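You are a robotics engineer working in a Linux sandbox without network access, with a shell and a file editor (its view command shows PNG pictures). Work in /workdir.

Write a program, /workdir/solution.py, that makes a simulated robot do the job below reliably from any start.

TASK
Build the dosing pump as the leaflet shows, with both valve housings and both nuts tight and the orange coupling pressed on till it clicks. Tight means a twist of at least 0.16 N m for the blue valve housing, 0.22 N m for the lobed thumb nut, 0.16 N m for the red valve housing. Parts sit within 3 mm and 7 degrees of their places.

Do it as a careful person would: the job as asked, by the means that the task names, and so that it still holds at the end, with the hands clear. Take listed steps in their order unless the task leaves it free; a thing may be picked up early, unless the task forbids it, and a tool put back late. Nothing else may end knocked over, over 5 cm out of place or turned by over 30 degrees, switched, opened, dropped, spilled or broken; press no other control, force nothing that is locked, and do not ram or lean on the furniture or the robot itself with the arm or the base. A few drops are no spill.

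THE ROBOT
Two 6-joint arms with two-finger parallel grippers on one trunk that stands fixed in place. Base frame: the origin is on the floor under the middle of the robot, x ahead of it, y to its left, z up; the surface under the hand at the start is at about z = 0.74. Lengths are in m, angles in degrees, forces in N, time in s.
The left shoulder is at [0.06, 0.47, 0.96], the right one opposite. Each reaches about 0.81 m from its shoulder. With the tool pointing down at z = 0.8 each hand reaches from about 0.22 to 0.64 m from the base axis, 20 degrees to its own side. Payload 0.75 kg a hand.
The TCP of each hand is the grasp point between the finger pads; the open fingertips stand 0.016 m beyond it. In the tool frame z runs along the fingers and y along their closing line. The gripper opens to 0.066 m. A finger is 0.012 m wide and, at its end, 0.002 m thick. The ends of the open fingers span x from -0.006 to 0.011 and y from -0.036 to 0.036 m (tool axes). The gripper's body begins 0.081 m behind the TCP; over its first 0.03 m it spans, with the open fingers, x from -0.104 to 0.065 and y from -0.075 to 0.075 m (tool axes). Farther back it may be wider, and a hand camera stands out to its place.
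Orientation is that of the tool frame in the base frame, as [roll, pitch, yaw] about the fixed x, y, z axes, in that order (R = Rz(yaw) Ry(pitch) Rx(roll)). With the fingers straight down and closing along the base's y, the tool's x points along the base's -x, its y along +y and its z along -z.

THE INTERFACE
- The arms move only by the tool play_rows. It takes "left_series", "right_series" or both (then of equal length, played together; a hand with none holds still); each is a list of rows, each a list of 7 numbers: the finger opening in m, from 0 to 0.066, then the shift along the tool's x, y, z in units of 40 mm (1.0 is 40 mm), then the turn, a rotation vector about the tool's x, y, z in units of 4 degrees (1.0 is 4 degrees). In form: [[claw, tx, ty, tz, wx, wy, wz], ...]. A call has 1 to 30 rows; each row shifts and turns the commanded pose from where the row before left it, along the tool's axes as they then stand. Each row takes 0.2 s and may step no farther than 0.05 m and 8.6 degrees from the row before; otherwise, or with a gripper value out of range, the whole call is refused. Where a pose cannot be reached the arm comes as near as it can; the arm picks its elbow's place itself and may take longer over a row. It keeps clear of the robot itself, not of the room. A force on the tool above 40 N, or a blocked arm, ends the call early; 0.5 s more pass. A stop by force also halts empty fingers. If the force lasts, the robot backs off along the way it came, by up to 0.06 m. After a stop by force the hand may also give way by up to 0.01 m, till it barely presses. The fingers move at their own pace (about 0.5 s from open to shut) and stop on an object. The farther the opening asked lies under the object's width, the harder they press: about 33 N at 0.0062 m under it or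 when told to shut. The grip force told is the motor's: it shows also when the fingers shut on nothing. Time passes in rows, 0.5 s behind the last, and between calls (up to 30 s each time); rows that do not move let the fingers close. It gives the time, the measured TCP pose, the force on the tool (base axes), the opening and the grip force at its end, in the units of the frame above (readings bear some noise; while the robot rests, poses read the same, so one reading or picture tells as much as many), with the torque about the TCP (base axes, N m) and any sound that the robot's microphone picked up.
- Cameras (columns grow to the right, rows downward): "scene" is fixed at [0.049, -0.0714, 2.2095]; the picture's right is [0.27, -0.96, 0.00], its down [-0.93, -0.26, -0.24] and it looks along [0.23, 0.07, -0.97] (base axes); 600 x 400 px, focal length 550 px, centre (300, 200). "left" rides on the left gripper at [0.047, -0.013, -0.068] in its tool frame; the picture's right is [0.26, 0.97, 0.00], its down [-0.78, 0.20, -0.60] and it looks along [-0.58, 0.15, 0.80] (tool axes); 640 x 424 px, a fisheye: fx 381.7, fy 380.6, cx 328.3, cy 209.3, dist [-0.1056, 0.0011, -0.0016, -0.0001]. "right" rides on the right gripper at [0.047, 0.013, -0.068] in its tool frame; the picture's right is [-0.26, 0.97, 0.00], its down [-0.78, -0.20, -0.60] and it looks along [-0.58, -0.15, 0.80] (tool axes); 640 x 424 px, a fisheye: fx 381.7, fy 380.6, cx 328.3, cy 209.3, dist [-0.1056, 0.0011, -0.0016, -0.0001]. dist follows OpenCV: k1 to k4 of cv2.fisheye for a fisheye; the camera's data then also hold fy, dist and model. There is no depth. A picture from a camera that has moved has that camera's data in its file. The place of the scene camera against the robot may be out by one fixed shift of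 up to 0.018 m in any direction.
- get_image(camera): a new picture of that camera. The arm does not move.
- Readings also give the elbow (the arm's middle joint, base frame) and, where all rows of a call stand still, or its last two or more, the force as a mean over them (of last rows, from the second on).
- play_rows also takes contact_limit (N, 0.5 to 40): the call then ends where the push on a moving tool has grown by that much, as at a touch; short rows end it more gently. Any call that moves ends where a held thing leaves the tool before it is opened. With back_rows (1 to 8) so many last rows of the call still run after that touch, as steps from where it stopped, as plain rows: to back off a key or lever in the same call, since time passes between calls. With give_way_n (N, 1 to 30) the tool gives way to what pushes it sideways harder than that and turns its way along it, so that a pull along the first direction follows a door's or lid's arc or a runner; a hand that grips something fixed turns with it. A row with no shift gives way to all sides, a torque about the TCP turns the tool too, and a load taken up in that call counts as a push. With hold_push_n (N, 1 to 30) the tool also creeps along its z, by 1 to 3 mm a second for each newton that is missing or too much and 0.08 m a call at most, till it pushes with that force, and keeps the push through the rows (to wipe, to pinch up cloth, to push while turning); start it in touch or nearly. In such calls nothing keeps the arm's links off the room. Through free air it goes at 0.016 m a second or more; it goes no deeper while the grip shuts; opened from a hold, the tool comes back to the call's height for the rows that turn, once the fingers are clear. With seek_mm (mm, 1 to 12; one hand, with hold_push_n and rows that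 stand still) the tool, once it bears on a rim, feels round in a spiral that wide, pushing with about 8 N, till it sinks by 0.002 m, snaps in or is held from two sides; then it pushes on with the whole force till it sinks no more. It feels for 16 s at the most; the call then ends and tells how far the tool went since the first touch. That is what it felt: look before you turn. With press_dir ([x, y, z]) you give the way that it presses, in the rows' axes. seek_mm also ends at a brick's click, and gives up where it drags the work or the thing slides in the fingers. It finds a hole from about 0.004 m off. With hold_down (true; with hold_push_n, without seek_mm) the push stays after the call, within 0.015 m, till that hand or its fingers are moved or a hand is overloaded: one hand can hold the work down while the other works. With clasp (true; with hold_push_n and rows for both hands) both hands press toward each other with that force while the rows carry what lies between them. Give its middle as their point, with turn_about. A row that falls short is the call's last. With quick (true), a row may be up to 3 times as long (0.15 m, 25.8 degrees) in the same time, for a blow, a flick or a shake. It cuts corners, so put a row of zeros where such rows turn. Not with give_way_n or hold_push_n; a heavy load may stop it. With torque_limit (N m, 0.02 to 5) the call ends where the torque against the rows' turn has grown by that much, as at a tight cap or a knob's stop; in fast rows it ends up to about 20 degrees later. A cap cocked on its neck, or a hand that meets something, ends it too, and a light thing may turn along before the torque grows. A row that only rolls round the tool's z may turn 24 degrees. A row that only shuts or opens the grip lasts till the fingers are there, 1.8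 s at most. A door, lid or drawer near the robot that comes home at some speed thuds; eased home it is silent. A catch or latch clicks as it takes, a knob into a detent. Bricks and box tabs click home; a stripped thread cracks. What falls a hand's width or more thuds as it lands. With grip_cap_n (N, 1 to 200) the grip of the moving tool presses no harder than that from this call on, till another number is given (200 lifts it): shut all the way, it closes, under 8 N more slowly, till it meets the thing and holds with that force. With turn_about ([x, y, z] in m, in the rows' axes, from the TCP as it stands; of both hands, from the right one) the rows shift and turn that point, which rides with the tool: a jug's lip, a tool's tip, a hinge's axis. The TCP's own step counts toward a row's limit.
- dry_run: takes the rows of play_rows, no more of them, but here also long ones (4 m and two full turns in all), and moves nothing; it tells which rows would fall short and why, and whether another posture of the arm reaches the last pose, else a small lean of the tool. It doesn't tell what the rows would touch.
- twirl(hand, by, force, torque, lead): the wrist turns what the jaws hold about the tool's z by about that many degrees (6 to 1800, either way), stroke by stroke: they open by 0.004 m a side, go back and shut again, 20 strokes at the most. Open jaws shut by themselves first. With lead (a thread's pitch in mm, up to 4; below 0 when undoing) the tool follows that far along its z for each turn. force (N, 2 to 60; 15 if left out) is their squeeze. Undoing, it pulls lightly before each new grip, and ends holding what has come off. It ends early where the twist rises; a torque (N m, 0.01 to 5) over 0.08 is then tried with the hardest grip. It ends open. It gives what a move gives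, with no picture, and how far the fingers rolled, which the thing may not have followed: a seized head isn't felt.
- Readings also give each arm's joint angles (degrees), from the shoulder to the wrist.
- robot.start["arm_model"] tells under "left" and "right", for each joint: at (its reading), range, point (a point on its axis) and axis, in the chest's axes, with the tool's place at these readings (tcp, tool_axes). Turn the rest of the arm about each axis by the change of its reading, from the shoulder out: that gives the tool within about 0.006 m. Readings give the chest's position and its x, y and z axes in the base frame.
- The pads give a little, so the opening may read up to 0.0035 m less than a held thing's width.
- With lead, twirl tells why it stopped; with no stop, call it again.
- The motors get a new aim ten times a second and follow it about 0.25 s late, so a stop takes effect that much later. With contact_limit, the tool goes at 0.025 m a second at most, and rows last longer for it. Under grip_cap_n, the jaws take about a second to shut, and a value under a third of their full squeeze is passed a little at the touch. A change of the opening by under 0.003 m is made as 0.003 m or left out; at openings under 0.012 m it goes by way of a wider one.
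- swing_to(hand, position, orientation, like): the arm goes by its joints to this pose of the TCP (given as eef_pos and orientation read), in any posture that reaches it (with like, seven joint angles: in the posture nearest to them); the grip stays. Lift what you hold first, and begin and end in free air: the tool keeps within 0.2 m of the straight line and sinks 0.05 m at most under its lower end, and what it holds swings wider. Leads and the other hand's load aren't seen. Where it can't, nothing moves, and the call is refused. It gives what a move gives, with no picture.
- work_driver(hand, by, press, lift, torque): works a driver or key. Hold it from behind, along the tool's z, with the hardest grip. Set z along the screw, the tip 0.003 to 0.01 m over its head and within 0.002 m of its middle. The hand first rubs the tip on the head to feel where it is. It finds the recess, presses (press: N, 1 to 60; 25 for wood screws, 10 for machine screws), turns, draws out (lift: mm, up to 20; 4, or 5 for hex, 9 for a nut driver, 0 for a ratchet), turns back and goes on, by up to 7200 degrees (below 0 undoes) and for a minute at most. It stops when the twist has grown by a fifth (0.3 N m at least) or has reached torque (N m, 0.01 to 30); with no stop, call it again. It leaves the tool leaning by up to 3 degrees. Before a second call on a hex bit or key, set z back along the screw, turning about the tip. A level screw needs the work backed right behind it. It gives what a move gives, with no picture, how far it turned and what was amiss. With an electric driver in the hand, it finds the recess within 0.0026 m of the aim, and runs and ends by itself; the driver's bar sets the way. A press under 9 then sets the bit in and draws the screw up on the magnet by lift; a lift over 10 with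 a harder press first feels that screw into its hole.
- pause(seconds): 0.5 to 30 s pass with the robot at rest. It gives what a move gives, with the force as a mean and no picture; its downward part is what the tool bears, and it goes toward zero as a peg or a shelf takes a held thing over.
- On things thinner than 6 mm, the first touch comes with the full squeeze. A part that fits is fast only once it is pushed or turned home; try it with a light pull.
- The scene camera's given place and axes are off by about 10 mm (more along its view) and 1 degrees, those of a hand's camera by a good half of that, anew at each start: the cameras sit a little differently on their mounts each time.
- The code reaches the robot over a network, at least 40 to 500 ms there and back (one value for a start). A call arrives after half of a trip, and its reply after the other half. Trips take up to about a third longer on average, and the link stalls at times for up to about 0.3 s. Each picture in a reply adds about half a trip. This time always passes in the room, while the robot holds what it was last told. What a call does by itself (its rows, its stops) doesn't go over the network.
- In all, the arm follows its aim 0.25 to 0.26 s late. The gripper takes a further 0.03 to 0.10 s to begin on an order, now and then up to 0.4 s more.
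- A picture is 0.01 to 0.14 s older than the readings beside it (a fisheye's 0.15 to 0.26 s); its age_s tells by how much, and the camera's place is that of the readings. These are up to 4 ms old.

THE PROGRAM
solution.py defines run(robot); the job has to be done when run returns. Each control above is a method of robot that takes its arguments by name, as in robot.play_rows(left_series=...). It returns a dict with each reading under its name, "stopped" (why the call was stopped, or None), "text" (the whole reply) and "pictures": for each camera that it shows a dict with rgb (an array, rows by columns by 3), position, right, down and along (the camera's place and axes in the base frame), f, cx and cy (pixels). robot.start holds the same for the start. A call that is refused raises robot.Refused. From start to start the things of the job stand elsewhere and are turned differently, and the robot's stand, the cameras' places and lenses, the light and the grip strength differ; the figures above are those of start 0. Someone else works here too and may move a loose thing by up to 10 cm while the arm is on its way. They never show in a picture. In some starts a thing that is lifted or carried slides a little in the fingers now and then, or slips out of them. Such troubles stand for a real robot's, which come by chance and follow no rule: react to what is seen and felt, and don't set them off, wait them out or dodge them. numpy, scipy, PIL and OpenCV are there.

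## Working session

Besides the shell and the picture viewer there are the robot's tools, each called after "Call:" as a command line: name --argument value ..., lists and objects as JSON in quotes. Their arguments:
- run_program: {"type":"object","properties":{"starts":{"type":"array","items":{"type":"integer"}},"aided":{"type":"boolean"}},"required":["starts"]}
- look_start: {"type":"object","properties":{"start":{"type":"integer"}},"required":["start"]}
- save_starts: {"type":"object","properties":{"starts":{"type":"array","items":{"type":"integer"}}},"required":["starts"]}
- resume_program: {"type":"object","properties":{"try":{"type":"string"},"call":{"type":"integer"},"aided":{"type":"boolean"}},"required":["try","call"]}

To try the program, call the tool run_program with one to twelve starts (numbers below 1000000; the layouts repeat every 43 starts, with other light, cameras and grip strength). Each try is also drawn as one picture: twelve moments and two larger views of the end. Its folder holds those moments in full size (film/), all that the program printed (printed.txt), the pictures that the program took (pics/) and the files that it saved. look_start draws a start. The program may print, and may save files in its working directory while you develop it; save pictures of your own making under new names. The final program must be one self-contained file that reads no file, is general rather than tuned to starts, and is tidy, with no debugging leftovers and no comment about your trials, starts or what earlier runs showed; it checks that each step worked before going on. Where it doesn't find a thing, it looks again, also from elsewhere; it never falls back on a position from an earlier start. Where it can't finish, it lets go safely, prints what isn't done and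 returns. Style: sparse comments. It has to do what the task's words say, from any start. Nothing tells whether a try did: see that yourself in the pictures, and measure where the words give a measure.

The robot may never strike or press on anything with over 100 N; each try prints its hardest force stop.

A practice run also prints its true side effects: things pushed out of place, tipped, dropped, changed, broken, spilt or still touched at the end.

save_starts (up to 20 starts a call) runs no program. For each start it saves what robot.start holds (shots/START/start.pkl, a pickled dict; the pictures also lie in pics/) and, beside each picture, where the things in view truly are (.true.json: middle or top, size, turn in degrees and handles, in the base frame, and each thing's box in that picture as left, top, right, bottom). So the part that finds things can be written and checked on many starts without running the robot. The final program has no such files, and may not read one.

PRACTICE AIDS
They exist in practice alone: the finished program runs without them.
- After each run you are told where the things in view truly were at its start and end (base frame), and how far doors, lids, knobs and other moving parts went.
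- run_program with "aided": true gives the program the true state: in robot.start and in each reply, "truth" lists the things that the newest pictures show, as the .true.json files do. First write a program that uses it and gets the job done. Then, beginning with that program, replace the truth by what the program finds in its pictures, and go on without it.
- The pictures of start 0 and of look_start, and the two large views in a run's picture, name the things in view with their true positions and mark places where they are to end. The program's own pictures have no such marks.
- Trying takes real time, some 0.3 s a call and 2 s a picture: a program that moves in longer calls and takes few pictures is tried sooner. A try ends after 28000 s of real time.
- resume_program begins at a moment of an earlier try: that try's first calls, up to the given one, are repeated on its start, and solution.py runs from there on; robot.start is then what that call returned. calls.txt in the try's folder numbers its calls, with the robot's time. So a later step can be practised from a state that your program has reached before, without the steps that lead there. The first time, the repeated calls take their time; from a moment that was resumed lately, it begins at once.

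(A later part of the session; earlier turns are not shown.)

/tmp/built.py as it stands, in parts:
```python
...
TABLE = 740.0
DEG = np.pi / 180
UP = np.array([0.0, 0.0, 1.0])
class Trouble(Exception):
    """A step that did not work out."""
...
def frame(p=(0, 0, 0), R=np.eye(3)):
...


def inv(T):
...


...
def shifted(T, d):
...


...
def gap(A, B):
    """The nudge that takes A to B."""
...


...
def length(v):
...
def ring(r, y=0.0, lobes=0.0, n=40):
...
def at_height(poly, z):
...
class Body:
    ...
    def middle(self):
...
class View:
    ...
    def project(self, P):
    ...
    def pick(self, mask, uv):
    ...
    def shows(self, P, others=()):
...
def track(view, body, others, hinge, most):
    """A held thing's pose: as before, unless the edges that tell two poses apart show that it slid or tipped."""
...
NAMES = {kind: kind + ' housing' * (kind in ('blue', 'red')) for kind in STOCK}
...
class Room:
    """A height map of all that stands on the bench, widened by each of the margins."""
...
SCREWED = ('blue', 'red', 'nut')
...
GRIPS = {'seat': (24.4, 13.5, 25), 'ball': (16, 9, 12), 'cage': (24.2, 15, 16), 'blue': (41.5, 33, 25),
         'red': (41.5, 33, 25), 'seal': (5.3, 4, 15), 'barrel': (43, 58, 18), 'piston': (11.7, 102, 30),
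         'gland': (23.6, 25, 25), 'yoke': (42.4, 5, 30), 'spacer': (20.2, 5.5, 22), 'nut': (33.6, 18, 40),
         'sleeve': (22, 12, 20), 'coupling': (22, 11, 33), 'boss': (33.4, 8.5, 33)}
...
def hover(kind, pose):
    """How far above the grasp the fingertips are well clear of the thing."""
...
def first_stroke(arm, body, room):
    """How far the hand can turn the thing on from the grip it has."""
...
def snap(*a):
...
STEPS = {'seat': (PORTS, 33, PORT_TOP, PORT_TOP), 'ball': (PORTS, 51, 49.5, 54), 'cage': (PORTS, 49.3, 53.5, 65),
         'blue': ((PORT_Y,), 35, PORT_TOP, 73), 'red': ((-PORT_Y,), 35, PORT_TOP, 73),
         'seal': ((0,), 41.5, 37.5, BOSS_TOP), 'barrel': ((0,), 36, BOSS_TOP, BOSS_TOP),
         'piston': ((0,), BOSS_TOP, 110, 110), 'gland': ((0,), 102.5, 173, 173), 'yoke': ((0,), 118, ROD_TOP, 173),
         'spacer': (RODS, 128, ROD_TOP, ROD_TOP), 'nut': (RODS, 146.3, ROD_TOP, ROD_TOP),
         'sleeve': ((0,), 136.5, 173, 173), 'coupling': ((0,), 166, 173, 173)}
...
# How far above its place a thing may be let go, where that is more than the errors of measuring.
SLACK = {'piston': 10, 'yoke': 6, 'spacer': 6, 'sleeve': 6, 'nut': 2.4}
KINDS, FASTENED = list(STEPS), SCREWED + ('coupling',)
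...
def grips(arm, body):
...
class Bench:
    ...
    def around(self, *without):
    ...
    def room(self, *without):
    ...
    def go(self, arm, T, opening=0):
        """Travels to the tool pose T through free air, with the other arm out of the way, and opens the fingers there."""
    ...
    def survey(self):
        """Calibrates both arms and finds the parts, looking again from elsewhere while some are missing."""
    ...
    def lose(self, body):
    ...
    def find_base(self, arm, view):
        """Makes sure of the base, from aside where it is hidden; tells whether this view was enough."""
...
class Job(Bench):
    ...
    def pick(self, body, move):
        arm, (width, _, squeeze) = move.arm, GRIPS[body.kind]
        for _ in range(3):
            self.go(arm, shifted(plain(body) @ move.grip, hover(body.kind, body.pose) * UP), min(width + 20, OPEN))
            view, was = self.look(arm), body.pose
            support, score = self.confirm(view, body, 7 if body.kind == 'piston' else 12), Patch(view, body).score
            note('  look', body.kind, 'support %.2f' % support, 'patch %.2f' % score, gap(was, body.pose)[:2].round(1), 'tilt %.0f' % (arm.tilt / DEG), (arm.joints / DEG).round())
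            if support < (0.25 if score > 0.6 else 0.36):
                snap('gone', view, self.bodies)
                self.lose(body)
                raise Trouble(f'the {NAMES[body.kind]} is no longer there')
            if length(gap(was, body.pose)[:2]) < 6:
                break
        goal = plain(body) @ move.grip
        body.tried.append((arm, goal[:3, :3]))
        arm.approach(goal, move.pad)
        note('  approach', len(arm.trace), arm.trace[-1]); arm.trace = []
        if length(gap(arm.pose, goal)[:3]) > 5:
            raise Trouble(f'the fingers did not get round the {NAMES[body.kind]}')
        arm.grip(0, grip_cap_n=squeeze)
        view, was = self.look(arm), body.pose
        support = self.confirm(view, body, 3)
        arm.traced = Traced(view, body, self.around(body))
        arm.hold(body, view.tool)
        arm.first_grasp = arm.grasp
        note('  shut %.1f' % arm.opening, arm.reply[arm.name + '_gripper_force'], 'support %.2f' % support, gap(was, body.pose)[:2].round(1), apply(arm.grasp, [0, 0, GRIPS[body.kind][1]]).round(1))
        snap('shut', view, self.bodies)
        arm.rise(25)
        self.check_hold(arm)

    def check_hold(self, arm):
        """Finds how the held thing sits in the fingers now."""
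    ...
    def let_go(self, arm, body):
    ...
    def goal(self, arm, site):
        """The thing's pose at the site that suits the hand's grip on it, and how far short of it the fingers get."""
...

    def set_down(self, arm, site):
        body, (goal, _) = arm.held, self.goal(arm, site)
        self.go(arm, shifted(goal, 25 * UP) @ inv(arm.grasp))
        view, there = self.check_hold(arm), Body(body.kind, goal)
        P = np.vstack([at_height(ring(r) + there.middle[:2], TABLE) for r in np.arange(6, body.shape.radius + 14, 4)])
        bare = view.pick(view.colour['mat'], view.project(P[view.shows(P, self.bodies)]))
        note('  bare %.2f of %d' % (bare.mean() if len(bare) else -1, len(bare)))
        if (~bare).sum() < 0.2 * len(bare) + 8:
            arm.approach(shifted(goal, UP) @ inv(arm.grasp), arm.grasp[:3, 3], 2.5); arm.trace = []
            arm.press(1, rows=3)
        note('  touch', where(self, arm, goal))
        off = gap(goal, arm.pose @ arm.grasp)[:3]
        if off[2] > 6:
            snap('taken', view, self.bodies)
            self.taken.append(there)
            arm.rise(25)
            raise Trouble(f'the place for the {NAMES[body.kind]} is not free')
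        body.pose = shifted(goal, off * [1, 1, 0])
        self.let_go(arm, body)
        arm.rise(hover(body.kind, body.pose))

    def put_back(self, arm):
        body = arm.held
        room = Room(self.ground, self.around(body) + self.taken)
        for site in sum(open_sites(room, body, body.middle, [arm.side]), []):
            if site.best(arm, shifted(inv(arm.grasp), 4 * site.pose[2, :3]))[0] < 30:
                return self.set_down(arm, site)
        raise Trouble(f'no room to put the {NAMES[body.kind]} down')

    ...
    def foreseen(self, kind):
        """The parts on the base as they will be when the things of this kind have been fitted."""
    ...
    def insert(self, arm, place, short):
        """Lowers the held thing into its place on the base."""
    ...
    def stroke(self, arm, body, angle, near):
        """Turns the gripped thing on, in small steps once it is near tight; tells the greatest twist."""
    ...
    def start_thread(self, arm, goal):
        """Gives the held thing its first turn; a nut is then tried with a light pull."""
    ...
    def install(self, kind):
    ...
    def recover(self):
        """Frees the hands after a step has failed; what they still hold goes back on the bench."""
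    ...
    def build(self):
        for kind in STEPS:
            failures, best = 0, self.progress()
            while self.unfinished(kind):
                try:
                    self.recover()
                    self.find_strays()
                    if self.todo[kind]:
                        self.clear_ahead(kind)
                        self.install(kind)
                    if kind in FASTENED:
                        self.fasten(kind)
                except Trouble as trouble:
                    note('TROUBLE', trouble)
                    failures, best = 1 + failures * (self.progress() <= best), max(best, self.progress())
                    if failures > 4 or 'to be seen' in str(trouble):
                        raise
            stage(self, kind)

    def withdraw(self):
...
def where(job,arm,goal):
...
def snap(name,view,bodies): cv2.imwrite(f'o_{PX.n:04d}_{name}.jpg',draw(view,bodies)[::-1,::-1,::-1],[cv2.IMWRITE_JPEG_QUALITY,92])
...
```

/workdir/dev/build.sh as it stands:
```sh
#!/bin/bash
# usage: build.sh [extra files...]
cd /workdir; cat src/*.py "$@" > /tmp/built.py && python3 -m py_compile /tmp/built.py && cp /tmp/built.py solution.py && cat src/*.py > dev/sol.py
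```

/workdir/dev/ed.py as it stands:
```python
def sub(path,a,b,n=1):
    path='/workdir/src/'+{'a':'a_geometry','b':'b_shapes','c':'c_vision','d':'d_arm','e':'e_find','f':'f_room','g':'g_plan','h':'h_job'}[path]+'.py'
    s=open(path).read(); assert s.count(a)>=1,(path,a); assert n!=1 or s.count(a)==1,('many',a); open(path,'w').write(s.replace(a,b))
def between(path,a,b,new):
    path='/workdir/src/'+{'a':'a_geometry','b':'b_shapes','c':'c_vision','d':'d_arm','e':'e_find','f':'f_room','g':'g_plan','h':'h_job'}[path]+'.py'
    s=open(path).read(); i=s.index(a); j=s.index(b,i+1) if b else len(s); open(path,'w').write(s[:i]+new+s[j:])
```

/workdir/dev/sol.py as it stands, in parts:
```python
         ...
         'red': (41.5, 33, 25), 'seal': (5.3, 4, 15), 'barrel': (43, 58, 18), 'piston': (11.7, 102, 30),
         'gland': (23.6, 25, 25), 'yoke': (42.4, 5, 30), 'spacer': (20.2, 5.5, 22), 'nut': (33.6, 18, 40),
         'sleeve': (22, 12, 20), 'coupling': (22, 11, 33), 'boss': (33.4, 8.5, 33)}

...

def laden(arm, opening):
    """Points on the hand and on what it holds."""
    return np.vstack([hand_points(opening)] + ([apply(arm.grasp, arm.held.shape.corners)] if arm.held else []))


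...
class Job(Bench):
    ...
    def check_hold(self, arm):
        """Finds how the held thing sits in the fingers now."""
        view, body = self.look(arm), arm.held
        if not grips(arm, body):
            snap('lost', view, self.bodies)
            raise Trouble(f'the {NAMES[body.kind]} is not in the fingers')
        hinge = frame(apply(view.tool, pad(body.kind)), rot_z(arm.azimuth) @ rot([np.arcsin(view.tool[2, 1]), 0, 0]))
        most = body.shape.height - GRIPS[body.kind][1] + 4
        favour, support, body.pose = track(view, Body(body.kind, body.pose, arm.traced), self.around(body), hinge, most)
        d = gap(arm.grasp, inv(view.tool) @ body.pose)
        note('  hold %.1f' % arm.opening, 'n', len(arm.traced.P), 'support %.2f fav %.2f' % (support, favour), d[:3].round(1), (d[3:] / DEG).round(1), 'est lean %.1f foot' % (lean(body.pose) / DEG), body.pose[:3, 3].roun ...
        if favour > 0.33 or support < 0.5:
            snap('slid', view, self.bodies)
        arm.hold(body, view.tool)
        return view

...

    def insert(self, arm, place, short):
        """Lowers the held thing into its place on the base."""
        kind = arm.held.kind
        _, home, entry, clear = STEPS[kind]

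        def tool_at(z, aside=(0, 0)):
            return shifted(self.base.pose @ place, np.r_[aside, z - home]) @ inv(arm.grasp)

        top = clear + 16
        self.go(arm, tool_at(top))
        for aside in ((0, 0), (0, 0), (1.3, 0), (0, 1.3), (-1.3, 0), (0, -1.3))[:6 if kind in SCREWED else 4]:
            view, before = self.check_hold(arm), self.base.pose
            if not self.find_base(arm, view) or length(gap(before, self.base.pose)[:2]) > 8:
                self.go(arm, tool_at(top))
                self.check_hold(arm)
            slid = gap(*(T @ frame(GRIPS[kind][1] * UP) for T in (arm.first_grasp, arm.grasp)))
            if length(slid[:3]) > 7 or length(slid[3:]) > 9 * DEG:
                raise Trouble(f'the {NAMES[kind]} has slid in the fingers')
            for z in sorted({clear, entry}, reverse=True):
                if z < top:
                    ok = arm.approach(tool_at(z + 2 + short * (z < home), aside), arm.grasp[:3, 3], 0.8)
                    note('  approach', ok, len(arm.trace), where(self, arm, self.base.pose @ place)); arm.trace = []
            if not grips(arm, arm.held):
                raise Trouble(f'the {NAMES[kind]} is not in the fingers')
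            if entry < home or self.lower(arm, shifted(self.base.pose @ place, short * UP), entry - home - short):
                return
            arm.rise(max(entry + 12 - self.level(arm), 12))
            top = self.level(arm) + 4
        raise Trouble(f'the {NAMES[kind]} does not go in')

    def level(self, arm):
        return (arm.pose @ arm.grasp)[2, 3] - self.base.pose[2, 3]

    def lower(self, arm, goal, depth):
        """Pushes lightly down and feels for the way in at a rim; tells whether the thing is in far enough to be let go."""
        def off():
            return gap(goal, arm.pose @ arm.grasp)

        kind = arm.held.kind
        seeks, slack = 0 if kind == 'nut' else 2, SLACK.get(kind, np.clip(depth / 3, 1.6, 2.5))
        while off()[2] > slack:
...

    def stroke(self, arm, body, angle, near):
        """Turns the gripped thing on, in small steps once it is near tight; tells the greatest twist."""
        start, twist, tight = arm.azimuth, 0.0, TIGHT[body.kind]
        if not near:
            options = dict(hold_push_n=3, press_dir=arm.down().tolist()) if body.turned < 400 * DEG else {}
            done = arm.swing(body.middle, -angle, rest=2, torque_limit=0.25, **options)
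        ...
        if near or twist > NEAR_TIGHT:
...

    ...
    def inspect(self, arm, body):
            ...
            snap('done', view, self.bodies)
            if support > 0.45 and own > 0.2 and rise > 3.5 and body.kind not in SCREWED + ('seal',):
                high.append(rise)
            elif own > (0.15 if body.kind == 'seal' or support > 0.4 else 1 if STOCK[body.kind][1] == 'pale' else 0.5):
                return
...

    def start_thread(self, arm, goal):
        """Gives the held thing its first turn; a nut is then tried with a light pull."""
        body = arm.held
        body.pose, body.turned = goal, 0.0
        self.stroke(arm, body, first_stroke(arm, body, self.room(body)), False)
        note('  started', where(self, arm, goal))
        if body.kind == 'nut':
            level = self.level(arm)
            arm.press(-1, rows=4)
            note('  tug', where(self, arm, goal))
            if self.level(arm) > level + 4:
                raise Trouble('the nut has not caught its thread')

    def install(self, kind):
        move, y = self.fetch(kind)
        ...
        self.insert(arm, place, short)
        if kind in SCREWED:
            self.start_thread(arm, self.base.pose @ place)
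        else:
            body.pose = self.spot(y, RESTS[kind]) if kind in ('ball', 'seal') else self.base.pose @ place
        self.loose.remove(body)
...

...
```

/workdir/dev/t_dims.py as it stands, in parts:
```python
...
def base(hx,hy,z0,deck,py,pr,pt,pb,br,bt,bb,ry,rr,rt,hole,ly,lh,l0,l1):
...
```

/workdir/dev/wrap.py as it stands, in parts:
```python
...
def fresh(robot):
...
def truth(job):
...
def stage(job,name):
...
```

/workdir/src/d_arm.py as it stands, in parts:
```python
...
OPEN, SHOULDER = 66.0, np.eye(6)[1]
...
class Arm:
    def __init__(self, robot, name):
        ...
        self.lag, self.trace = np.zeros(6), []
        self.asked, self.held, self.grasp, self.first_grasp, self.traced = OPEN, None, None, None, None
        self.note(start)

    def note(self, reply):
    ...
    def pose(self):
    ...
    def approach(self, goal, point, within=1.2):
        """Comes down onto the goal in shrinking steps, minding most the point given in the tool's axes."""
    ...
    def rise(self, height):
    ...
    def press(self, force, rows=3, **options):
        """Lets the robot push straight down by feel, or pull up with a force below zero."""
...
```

```bash
cd /workdir/dev; cat > e_tmp.py <<'E'
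from ed import *
sub('g',"'spacer': (20.2, 5.5, 22)","'spacer': (20.2, 5.5, 40)")
sub('g',"'sleeve': (22, 12, 20)","'sleeve': (22, 12, 30)")
between('h',"    def insert(self","    def stroke(self",'''    def insert(self, arm, place, short):
        """Lowers the held thing into its place on the base, and starts its thread if it has one."""
        kind = arm.held.kind
        _, home, entry, clear = STEPS[kind]

        def aim(z, aside=(0, 0)):
            return shifted(self.base.pose @ place, np.r_[aside, z - home])

        top = clear + 16
        self.go(arm, aim(top) @ inv(arm.grasp))
        for aside in ((0, 0), (0, 0), (1.3, 0), (0, 1.3), (-1.3, 0), (0, -1.3))[:6 if kind in SCREWED else 4]:
            view, before = self.check_hold(arm), self.base.pose
            if not self.find_base(arm, view) or length(gap(before, self.base.pose)[:2]) > 8:
                self.go(arm, aim(top) @ inv(arm.grasp))
                self.check_hold(arm)
            if has_slid(arm):
                raise Trouble(f'the {NAMES[kind]} has slid in the fingers')
            for z in sorted({clear, entry}, reverse=True):
                if z < top:
                    ok = arm.approach(aim(z + 2 + short * (z < home), aside) @ inv(arm.grasp), arm.grasp[:3, 3], 0.8)
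                    note('  approach', ok, len(arm.trace), where(self, arm, self.base.pose @ place)); arm.trace = []
            if not grips(arm, arm.held):
                raise Trouble(f'the {NAMES[kind]} is not in the fingers')
            if entry >= home and not self.lower(arm, aim(home + short, aside), entry - home - short):
                arm.rise(max(entry + 12 - self.level(arm), 12))
                top = self.level(arm) + 4
            elif kind not in SCREWED or self.start_thread(arm, aim(home)):
                return
            else:
                top = clear + 16
                arm.rise(top - self.level(arm))
                self.go(arm, aim(top) @ inv(arm.grasp))
        raise Trouble(f'the {NAMES[kind]} does not go in')

    def level(self, arm):
        return (arm.pose @ arm.grasp)[2, 3] - self.base.pose[2, 3]

    def lower(self, arm, goal, depth):
        """Pushes lightly down and feels for the way in at a rim; tells whether the thing is in far enough to be let go."""
        def off():
            return gap(goal, arm.pose @ arm.grasp)

        def upright():
            view = self.check_hold(arm)
            snap('in', view, self.bodies)
            return length(off()[3:5]) < 10 * DEG and (arm.seen > 0.4 or kind not in SLACK)

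        kind = arm.held.kind
        seeks, slack = 0 if kind == 'nut' else 2, SLACK.get(kind, np.clip(depth / 3, 1.6, 2.5))
        while off()[2] > slack:
            before = off()[2]
            arm.press(3, rows=int(np.clip(before / 3 + 4, 4, 16)))
            note('  press', where(self, arm, goal))
            stuck = off()[2] > max(slack, before - 3)
            if stuck and not seeks:
                return off()[2] < depth - 10 and upright()
            if stuck:
                arm.press(4, seek_mm=3)
                note('  seek', where(self, arm, goal))
                seeks, slack = seeks - 1, max(slack, min(0.75 * depth, 2.8))
            if length(off()[:2]) > (3.3 if kind == 'nut' else 4.5 if off()[2] > depth - 4 else 8):
                return off()[2] < depth - 10 and upright()
            if (stuck or off()[2] <= slack) and not upright():
                return False
        return True

''')
sub('h',"""def laden(arm, opening):""",'''def has_slid(arm):
    """Whether the held thing sits too differently from how it was taken, or no longer shows as it did."""
    slid = gap(*(T @ frame(GRIPS[arm.held.kind][1] * UP) for T in (arm.first_grasp, arm.grasp)))
    return length(slid[:3]) > 7 or length(slid[3:]) > 9 * DEG or (arm.seen < 0.3 and arm.held.kind in SLACK)


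def laden(arm, opening):''')
sub('h',"""        favour, support, body.pose = track(view, Body(body.kind, body.pose, arm.traced), self.around(body), hinge, most)
""","""        favour, arm.seen, body.pose = track(view, Body(body.kind, body.pose, arm.traced), self.around(body), hinge, most)
        support = arm.seen
""")
sub('d',"""        self.asked, self.held, self.grasp, self.first_grasp, self.traced = OPEN, None, None, None, None
""","""        self.asked, self.held, self.grasp, self.first_grasp, self.traced, self.seen = OPEN, None, None, None, None, 0.0
""")
between('h',"    def start_thread(self","    def install(self",'''    def start_thread(self, arm, goal):
        """Gives the held thing its first turn and tells whether it has caught; a nut is tried with a light pull."""
        body = arm.held
        body.pose, body.turned = goal, 0.0
        self.stroke(arm, body, first_stroke(arm, body, self.room(body)), False)
        note('  started', where(self, arm, goal))
        level = self.level(arm)
        if body.kind == 'nut':
            arm.press(-3, rows=12)
            note('  tug', where(self, arm, goal))
        return self.level(arm) < level + 4

''')
sub('h',"""        if kind in SCREWED:
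            self.start_thread(arm, self.base.pose @ place)
        else:
            body.pose""","""        if kind not in SCREWED:
            body.pose""")
sub('h',"""            if support > 0.45 and own > 0.2 and rise > 3.5 and body.kind not in SCREWED + ('seal',):
                high.append(rise)
""","""            if rise > 3.5 and body.kind not in FASTENED + ('seal',):
                high += [rise] * bool(support > 0.45 and own > 0.2)
""")
E
python3 e_tmp.py; grep -h "hold" ../runs/046_start87/log.txt | awk '$1>975 && $1<1060' | cut -c1-150;  grep -h "hold" ../runs/041_start59/log.txt | awk '$1>860 && $1<900' | cut -c1-150; ls ../runs/046_start87/o_10[0-4]* ../runs/041_start59/o_08[678]*
```

```text
 995   hold 32.4 n 152 support 0.98 fav 0.33 [-0.1  0.9  0.1] [-0.  -0.1  0. ] est lean 0.1 foot [ 466.2 -311.8  766.6]
 998   hold 32.4 n 152 support 0.91 fav 0.33 [-0.   0.9  0.2] [-0. -0.  0.] est lean 0.8 foot [515.8 -45.6 909. ]
1007   hold 32.4 n 152 support 0.93 fav 0.33 [-0.   0.9  0. ] [-0.  0.  0.] est lean 0.7 foot [520.1 -39.6 906.1]
1023   hold 32.4 n 152 support 0.23 fav 0.33 [0.3 0.  0.3] [-0.   0.3  0. ] est lean 0.5 foot [519.7 -38.  902.3]
1030   hold 32.4 n 152 support 0.24 fav 0.33 [0.3 0.2 0.4] [ 0.  -0.1 -0. ] est lean 0.2 foot [523.1 -39.8 906.5]
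1039   hold 32.7 n 152 support 0.28 fav 0.33 [-0.1 -0.1 -0. ] [ 0.  -0.2 -0. ] est lean 0.3 foot [521.4 -39.4 906.8]
1043   hold 32.4 n 152 support 0.34 fav 0.33 [-0.2 -0.  -0.3] [-0.  -0.1  0. ] est lean 0.5 foot [519.4 -40.7 886.4]
 876   hold 33.5 n 93 support 0.25 fav 0.24 [-0.2  0.  -0.3] [-0.  0.  0.] est lean 0.1 foot [ 220.  -204.5  766.8]
 879   hold 33.5 n 93 support 0.23 fav 0.24 [-0.1  0.2  0. ] [-0. -0.  0.] est lean 0.8 foot [ 435.4 -194.   907.8]
 884   hold 33.5 n 93 support 0.28 fav 0.24 [ 0.  -0.1  0. ] [-0.   0.1  0. ] est lean 0.5 foot [ 435.1 -193.   888. ]
../runs/041_start59/o_0861_for.jpg
../runs/041_start59/o_0864_for.jpg
../runs/041_start59/o_0873_shut.jpg
../runs/041_start59/o_0876_slid.jpg
../runs/041_start59/o_0879_base.jpg
../runs/041_start59/o_0879_slid.jpg
../runs/041_start59/o_0884_in.jpg
../runs/041_start59/o_0884_slid.jpg
../runs/046_start87/o_1007_base.jpg
../runs/046_start87/o_1023_base.jpg
../runs/046_start87/o_1023_slid.jpg
../runs/046_start87/o_1030_base.jpg
../runs/046_start87/o_1030_slid.jpg
../runs/046_start87/o_1039_base.jpg
../runs/046_start87/o_1039_slid.jpg
../runs/046_start87/o_1043_in.jpg
../runs/046_start87/o_1043_slid.jpg
../runs/046_start87/o_1049_done.jpg
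```

```bash
cd /workdir/dev; cat > e_tmp.py <<'E'
from ed import *
sub('h',"SLACK = {'piston': 10, 'yoke': 6, 'spacer': 6, 'sleeve': 6, 'nut': 2.4}","SLACK = {'piston': 10, 'yoke': 6, 'spacer': 6, 'sleeve': 6}")
sub('h',"seeks, slack = 0 if kind == 'nut' else 2, SLACK.get(kind, np.clip(depth / 3, 1.6, 2.5))","seeks, slack = (0, 3) if kind == 'nut' else (2, SLACK.get(kind, np.clip(depth / 3, 1.6, 2.5)))")
between('h',"    def set_down(self","    def put_back(self",'''    def set_down(self, arm, site):
        """Stands the held thing on the bench; the third place that stops it short is taken as it is."""
        body, (goal, _), last = arm.held, self.goal(arm, site), len(self.taken) > 1
        self.go(arm, shifted(goal, 25 * UP) @ inv(arm.grasp))
        view, there = self.check_hold(arm), Body(body.kind, goal)
        P = np.vstack([at_height(ring(r) + there.middle[:2], TABLE) for r in np.arange(6, body.shape.radius + 14, 4)])
        bare = view.pick(view.colour['mat'], view.project(P[view.shows(P, self.bodies)]))
        note('  bare %.2f of %d' % (bare.mean() if len(bare) else -1, len(bare)))
        if last or (~bare).sum() < 0.2 * len(bare) + 8:
            arm.approach(shifted(goal, UP) @ inv(arm.grasp), arm.grasp[:3, 3], 2.5); arm.trace = []
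            arm.press(1, rows=3)
        note('  touch', where(self, arm, goal))
        off = gap(goal, arm.pose @ arm.grasp)[:3]
        if off[2] > 6 and not last:
            snap('taken', view, self.bodies)
            self.taken.append(there)
            arm.rise(25)
            raise Trouble(f'the place for the {NAMES[body.kind]} is not free')
        body.pose = shifted(goal, off * [1, 1, 0])
        self.let_go(arm, body)
        arm.rise(hover(body.kind, body.pose))
        if off[2] > 6:
            self.lose(body)
            raise Trouble(f'the {NAMES[body.kind]} does not stand')

''')
sub('h',"""        try:
            self.recover()
        except Trouble as trouble:
            print(f'While clearing up: {trouble}.')
""","""        for _ in range(3):
            try:
                self.recover()
            except Trouble as trouble:
                print(f'While clearing up: {trouble}.')
""")
E
python3 e_tmp.py; cat > m2.py <<'E'
def run(robot):
    global first_stroke
    job=fresh(robot); job.survey(); stage(job,'survey')
    ghosts=[b for b in job.foreseen('spacer')]
    job.room=lambda *w: Room(job.ground,job.around(*w)+ghosts)
    for k in range(2):
        angles=iter([20,35,50,80,80,80,80,80,80,80,80,80,80,80] if k else [35,50,80,80,80,80,80,80,80,80,80,80])
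        first_stroke=lambda *a: next(angles)*DEG
        try:
            job.install('nut'); truth(job)
        except Trouble as t:
            note('X TROUBLE',t); job.recover()
    job.withdraw()
E
cd ..; echo $(( $(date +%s)+100*60 )) > dev/deadline; dev/build.sh dev/wrap.py dev/m2.py
```

```text
(no output)
```

Call:
run_program --starts '[87,93,99,94,100,91]' --aided true

```text
start 87: the program ran to its end; ended at 236 s after 135 calls; force stops 0; side effects: none; picture: runs/048_start87/film.png
truly, at the start (base frame, m): valve seat middle [0.372, 0.05, 0.75], turned 124.0 degrees; valve ball middle [0.414, 0.029, 0.748], turned -39.0 degrees; ball cage middle [0.606, 0.263, 0.751], turned 167.0 degrees; brass spacer middle [0.645, -0.379, 0.745], turned 78.0 degrees; valve seat middle [0.573, 0.216, 0.75], turned -41.0 degrees; valve ball middle [0.457, -0.149, 0.748], turned 124.0 degrees; ball cage middle [0.436, 0.394, 0.751], turned -157.0 degrees; brass spacer middle [0.738, -0.239, 0.745], turned 10.0 degrees; barrel seal middle [0.417, 0.178, 0.744], turned -96.0 degrees; pump barrel middle [0.501, 0.431, 0.777], turned -26.0 degrees; pump piston middle [0.395, -0.085, 0.805], turned 70.0 degrees; rod gland middle [0.56, -0.319, 0.757], turned 170.0 degrees; pump yoke middle [0.384, -0.293, 0.745], turned 83.0 degrees; stroke sleeve middle [0.639, 0.056, 0.751], turned 72.0 degrees; blue valve housing middle [0.636, 0.366, 0.765], turned 16.0 degrees; lobed thumb nut middle [0.475, -0.314, 0.752], turned -163.0 degrees
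truly, at the end (base frame, m): valve seat middle [0.372, 0.05, 0.75], turned 124.0 degrees; valve ball middle [0.414, 0.029, 0.748], turned -39.0 degrees; ball cage middle [0.606, 0.263, 0.751], turned 167.0 degrees; brass spacer middle [0.645, -0.379, 0.745], turned 78.0 degrees; valve seat middle [0.573, 0.216, 0.75], turned -41.0 degrees; valve ball middle [0.457, -0.149, 0.748], turned 124.0 degrees; ball cage middle [0.436, 0.394, 0.751], turned -157.0 degrees; brass spacer middle [0.738, -0.239, 0.745], turned 10.0 degrees; barrel seal middle [0.417, 0.178, 0.744], turned -96.0 degrees; pump barrel middle [0.501, 0.431, 0.777], turned -26.0 degrees; pump piston middle [0.395, -0.085, 0.805], turned 70.0 degrees; rod gland middle [0.56, -0.319, 0.757], turned 170.0 degrees; pump yoke middle [0.384, -0.293, 0.745], turned 83.0 degrees; stroke sleeve middle [0.639, 0.056, 0.751], turned 72.0 degrees; blue valve housing middle [0.636, 0.366, 0.765], turned 16.0 degrees; lobed thumb nut middle [0.537, -0.239, 0.752], turned -165.0 degrees

start 93: the program ran to its end; ended at 192 s after 116 calls; force stops 0; side effects: none; picture: runs/048_start93/film.png
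truly, at the start (base frame, m): valve seat middle [0.314, 0.424, 0.75], turned -123.0 degrees; valve ball middle [0.492, 0.406, 0.748], turned -3.0 degrees; ball cage middle [0.295, 0.006, 0.751], turned -88.0 degrees; brass spacer middle [0.518, -0.362, 0.745], turned -75.0 degrees; valve seat middle [0.395, 0.033, 0.75], turned -69.0 degrees; valve ball middle [0.57, -0.007, 0.748], turned 75.0 degrees; ball cage middle [0.381, 0.167, 0.751], turned 108.0 degrees; brass spacer middle [0.432, -0.177, 0.745], turned 156.0 degrees; barrel seal middle [0.635, 0.118, 0.744], turned -74.0 degrees; pump barrel middle [0.437, 0.397, 0.777], turned -22.0 degrees; pump piston middle [0.402, -0.04, 0.805], turned -163.0 degrees; rod gland middle [0.568, -0.485, 0.757], turned -155.0 degrees; pump yoke middle [0.324, -0.285, 0.745], turned -112.0 degrees; stroke sleeve middle [0.518, -0.25, 0.751], turned 80.0 degrees; blue valve housing middle [0.587, 0.413, 0.765], turned 101.0 degrees; lobed thumb nut middle [0.362, -0.161, 0.752], turned 48.0 degrees
truly, at the end (base frame, m): valve seat middle [0.314, 0.424, 0.75], turned -123.0 degrees; valve ball middle [0.492, 0.406, 0.748], turned -3.0 degrees; ball cage middle [0.295, 0.006, 0.751], turned -88.0 degrees; brass spacer middle [0.518, -0.362, 0.745], turned -75.0 degrees; valve seat middle [0.395, 0.033, 0.75], turned -69.0 degrees; valve ball middle [0.57, -0.007, 0.748], turned 75.0 degrees; ball cage middle [0.381, 0.167, 0.751], turned 108.0 degrees; brass spacer middle [0.432, -0.177, 0.745], turned 156.0 degrees; barrel seal middle [0.635, 0.118, 0.744], turned -74.0 degrees; pump barrel middle [0.437, 0.397, 0.777], turned -22.0 degrees; pump piston middle [0.402, -0.04, 0.805], turned -163.0 degrees; rod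 gland middle [0.568, -0.485, 0.757], turned -155.0 degrees; pump yoke middle [0.324, -0.285, 0.745], turned -112.0 degrees; stroke sleeve middle [0.518, -0.25, 0.751], turned 80.0 degrees; blue valve housing middle [0.587, 0.413, 0.765], turned 101.0 degrees; lobed thumb nut middle [0.478, 0.048, 0.898], turned 82.0 degrees

start 99: the program ran to its end; ended at 392 s after 214 calls; force stops 0; side effects: none; picture: runs/048_start99/film.png
truly, at the start (base frame, m): valve seat middle [0.465, 0.427, 0.75], turned -167.0 degrees; valve ball middle [0.386, 0.394, 0.748], turned 34.0 degrees; ball cage middle [0.252, 0.079, 0.751], turned 9.0 degrees; brass spacer middle [0.42, -0.28, 0.745], turned -16.0 degrees; valve seat middle [0.515, -0.124, 0.75], turned 116.0 degrees; valve ball middle [0.327, 0.16, 0.748], turned 39.0 degrees; ball cage middle [0.402, 0.303, 0.751], turned 122.0 degrees; brass spacer middle [0.348, 0.07, 0.745], turned -129.0 degrees; barrel seal middle [0.556, 0.304, 0.744], turned 94.0 degrees; pump barrel middle [0.576, 0.24, 0.777], turned 10.0 degrees; pump piston middle [0.524, -0.372, 0.805], turned 109.0 degrees; rod gland middle [0.329, -0.082, 0.757], turned -118.0 degrees; pump yoke middle [0.302, -0.188, 0.745], turned -159.0 degrees; stroke sleeve middle [0.43, -0.365, 0.751], turned 64.0 degrees; blue valve housing middle [0.305, 0.285, 0.765], turned 10.0 degrees; lobed thumb nut middle [0.556, -0.228, 0.752], turned -43.0 degrees
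truly, at the end (base frame, m): valve seat middle [0.465, 0.427, 0.75], turned -167.0 degrees; valve ball middle [0.386, 0.394, 0.748], turned 34.0 degrees; ball cage middle [0.252, 0.079, 0.751], turned 9.0 degrees; brass spacer middle [0.42, -0.28, 0.745], turned -16.0 degrees; valve seat middle [0.515, -0.124, 0.75], turned 116.0 degrees; valve ball middle [0.327, 0.16, 0.748], turned 39.0 degrees; ball cage middle [0.402, 0.303, 0.751], turned 122.0 degrees; brass spacer middle [0.348, 0.07, 0.745], turned -129.0 degrees; barrel seal middle [0.556, 0.304, 0.744], turned 94.0 degrees; pump barrel middle [0.576, 0.24, 0.777], turned 10.0 degrees; pump piston middle [0.524, -0.372, 0.805], turned 109.0 degrees; rod gland middle [0.329, -0.082, 0.757], turned -118.0 degrees; pump yoke middle [0.302, -0.188, 0.745], turned -159.0 degrees; stroke sleeve middle [0.43, -0.365, 0.751], turned 64.0 degrees; blue valve housing middle [0.305, 0.285, 0.765], turned 10.0 degrees; lobed thumb nut middle [0.433, 0.048, 0.898], turned 45.0 degrees

start 94: the program ran to its end; ended at 252 s after 140 calls; force stops 0; side effects: none; picture: runs/048_start94/film.png
truly, at the start (base frame, m): valve seat middle [0.346, 0.186, 0.75], turned 133.0 degrees; valve ball middle [0.419, 0.109, 0.748], turned 97.0 degrees; ball cage middle [0.709, 0.27, 0.751], turned -106.0 degrees; brass spacer middle [0.443, -0.422, 0.745], turned 43.0 degrees; valve seat middle [0.633, 0.378, 0.75], turned 2.0 degrees; valve ball middle [0.49, 0.371, 0.748], turned 58.0 degrees; ball cage middle [0.404, 0.362, 0.751], turned 39.0 degrees; brass spacer middle [0.543, 0.097, 0.745], turned 83.0 degrees; barrel seal middle [0.522, 0.205, 0.744], turned 165.0 degrees; pump barrel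 middle [0.491, 0.477, 0.777], turned 176.0 degrees; pump piston middle [0.423, -0.517, 0.805], turned 88.0 degrees; rod gland middle [0.528, -0.431, 0.757], turned -129.0 degrees; pump yoke middle [0.388, -0.215, 0.745], turned -45.0 degrees; stroke sleeve middle [0.313, -0.454, 0.751], turned -139.0 degrees; blue valve housing middle [0.308, 0.284, 0.765], turned -139.0 degrees; lobed thumb nut middle [0.589, -0.352, 0.752], turned -72.0 degrees
truly, at the end (base frame, m): valve seat middle [0.346, 0.186, 0.75], turned 133.0 degrees; valve ball middle [0.419, 0.109, 0.748], turned 97.0 degrees; ball cage middle [0.709, 0.27, 0.751], turned -106.0 degrees; brass spacer middle [0.443, -0.422, 0.745], turned 43.0 degrees; valve seat middle [0.633, 0.378, 0.75], turned 2.0 degrees; valve ball middle [0.49, 0.371, 0.748], turned 58.0 degrees; ball cage middle [0.404, 0.362, 0.751], turned 39.0 degrees; brass spacer middle [0.543, 0.097, 0.745], turned 83.0 degrees; barrel seal middle [0.522, 0.205, 0.744], turned 165.0 degrees; pump barrel middle [0.491, 0.477, 0.777], turned 176.0 degrees; pump piston middle [0.423, -0.517, 0.805], turned 88.0 degrees; pump yoke middle [0.388, -0.215, 0.745], turned -45.0 degrees; stroke sleeve middle [0.313, -0.454, 0.751], turned -139.0 degrees; blue valve housing middle [0.308, 0.284, 0.765], turned -139.0 degrees; lobed thumb nut middle [0.341, -0.084, 0.752], turned -61.0 degrees; red valve housing middle [0.64, 0.142, 0.761], turned 46.0 degrees

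start 100: the program ran to its end; ended at 172 s after 104 calls; force stops 0; side effects: none; picture: runs/048_start100/film.png
truly, at the start (base frame, m): valve seat middle [0.368, 0.028, 0.75], turned -32.0 degrees; valve ball middle [0.605, -0.017, 0.748], turned 136.0 degrees; ball cage middle [0.302, -0.086, 0.751], turned 35.0 degrees; brass spacer middle [0.544, -0.151, 0.745], turned -35.0 degrees; valve seat middle [0.523, 0.333, 0.75], turned 45.0 degrees; valve ball middle [0.359, 0.155, 0.748], turned -83.0 degrees; ball cage middle [0.575, 0.085, 0.751], turned 159.0 degrees; brass spacer middle [0.701, -0.298, 0.745], turned -31.0 degrees; barrel seal middle [0.361, 0.226, 0.744], turned -122.0 degrees; pump barrel middle [0.458, 0.296, 0.777], turned 139.0 degrees; pump piston middle [0.493, -0.304, 0.805], turned -35.0 degrees; rod gland middle [0.416, -0.493, 0.757], turned -57.0 degrees; pump yoke middle [0.379, -0.294, 0.745], turned -112.0 degrees; stroke sleeve middle [0.492, -0.367, 0.751], turned -47.0 degrees; blue valve housing middle [0.646, 0.165, 0.765], turned -101.0 degrees; lobed thumb nut middle [0.409, -0.165, 0.752], turned -79.0 degrees
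truly, at the end (base frame, m): valve seat middle [0.368, 0.028, 0.75], turned -32.0 degrees; valve ball middle [0.605, -0.017, 0.748], turned 136.0 degrees; ball cage middle [0.302, -0.086, 0.751], turned 35.0 degrees; brass spacer middle [0.544, -0.151, 0.745], turned -35.0 degrees; valve seat middle [0.523, 0.333, 0.75], turned 45.0 degrees; valve ball middle [0.359, 0.155, 0.748], turned -83.0 degrees; ball cage middle [0.575, 0.085, 0.751], turned 159.0 degrees; brass spacer middle [0.701, -0.298, 0.745], turned -31.0 degrees; barrel seal middle [0.361, 0.226, 0.744], turned -122.0 degrees; pump barrel middle [0.458, 0.296, 0.777], turned 139.0 degrees; pump piston middle [0.493, -0.304, 0.805], turned -35.0 degrees; rod gland middle [0.416, -0.493, 0.757], turned -57.0 degrees; pump yoke middle [0.379, -0.294, 0.745], turned -112.0 degrees; stroke sleeve middle [0.492, -0.367, 0.751], turned -47.0 degrees; blue valve housing middle [0.646, 0.165, 0.765], turned -101.0 degrees; lobed thumb nut middle [0.475, -0.001, 0.898], turned -14.0 degrees

start 91: the program ran to its end; ended at 203 s after 130 calls; force stops 0; side effects: none; picture: runs/048_start91/film.png
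truly, at the start (base frame, m): valve seat middle [0.315, 0.058, 0.75], turned 108.0 degrees; valve ball middle [0.404, -0.158, 0.748], turned 51.0 degrees; ball cage middle [0.37, -0.046, 0.751], turned -91.0 degrees; brass spacer middle [0.609, -0.065, 0.745], turned -47.0 degrees; valve seat middle [0.398, 0.011, 0.75], turned 74.0 degrees; valve ball middle [0.588, 0.033, 0.748], turned 31.0 degrees; ball cage middle [0.342, 0.107, 0.751], turned -27.0 degrees; brass spacer middle [0.579, -0.113, 0.745], turned -118.0 degrees; barrel seal middle [0.532, 0.405, 0.744], turned -164.0 degrees; pump barrel middle [0.35, 0.288, 0.777], turned -132.0 degrees; pump piston middle [0.455, -0.398, 0.805], turned 14.0 degrees; rod gland middle [0.362, -0.502, 0.757], turned 166.0 degrees; pump yoke middle [0.329, -0.302, 0.745], turned -93.0 degrees; stroke sleeve middle [0.479, -0.477, 0.751], turned 147.0 degrees; blue valve housing middle [0.435, 0.275, 0.765], turned 180.0 degrees; lobed thumb nut middle [0.59, -0.368, 0.752], turned -90.0 degrees
truly, at the end (base frame, m): valve seat middle [0.315, 0.058, 0.75], turned 108.0 degrees; valve ball middle [0.404, -0.158, 0.748], turned 51.0 degrees; ball cage middle [0.37, -0.046, 0.751], turned -91.0 degrees; brass spacer middle [0.609, -0.065, 0.745], turned -47.0 degrees; valve seat middle [0.398, 0.011, 0.75], turned 74.0 degrees; valve ball middle [0.588, 0.033, 0.748], turned 31.0 degrees; ball cage middle [0.342, 0.107, 0.751], turned -27.0 degrees; brass spacer middle [0.579, -0.113, 0.745], turned -118.0 degrees; barrel seal middle [0.532, 0.405, 0.744], turned -164.0 degrees; pump barrel middle [0.35, 0.288, 0.777], turned -132.0 degrees; pump piston middle [0.455, -0.398, 0.805], turned 14.0 degrees; rod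 gland middle [0.362, -0.502, 0.757], turned 166.0 degrees; pump yoke middle [0.329, -0.302, 0.745], turned -93.0 degrees; stroke sleeve middle [0.479, -0.477, 0.751], turned 147.0 degrees; blue valve housing middle [0.435, 0.275, 0.765], turned 180.0 degrees; lobed thumb nut middle [0.476, -0.002, 0.898], turned -50.0 degrees
```

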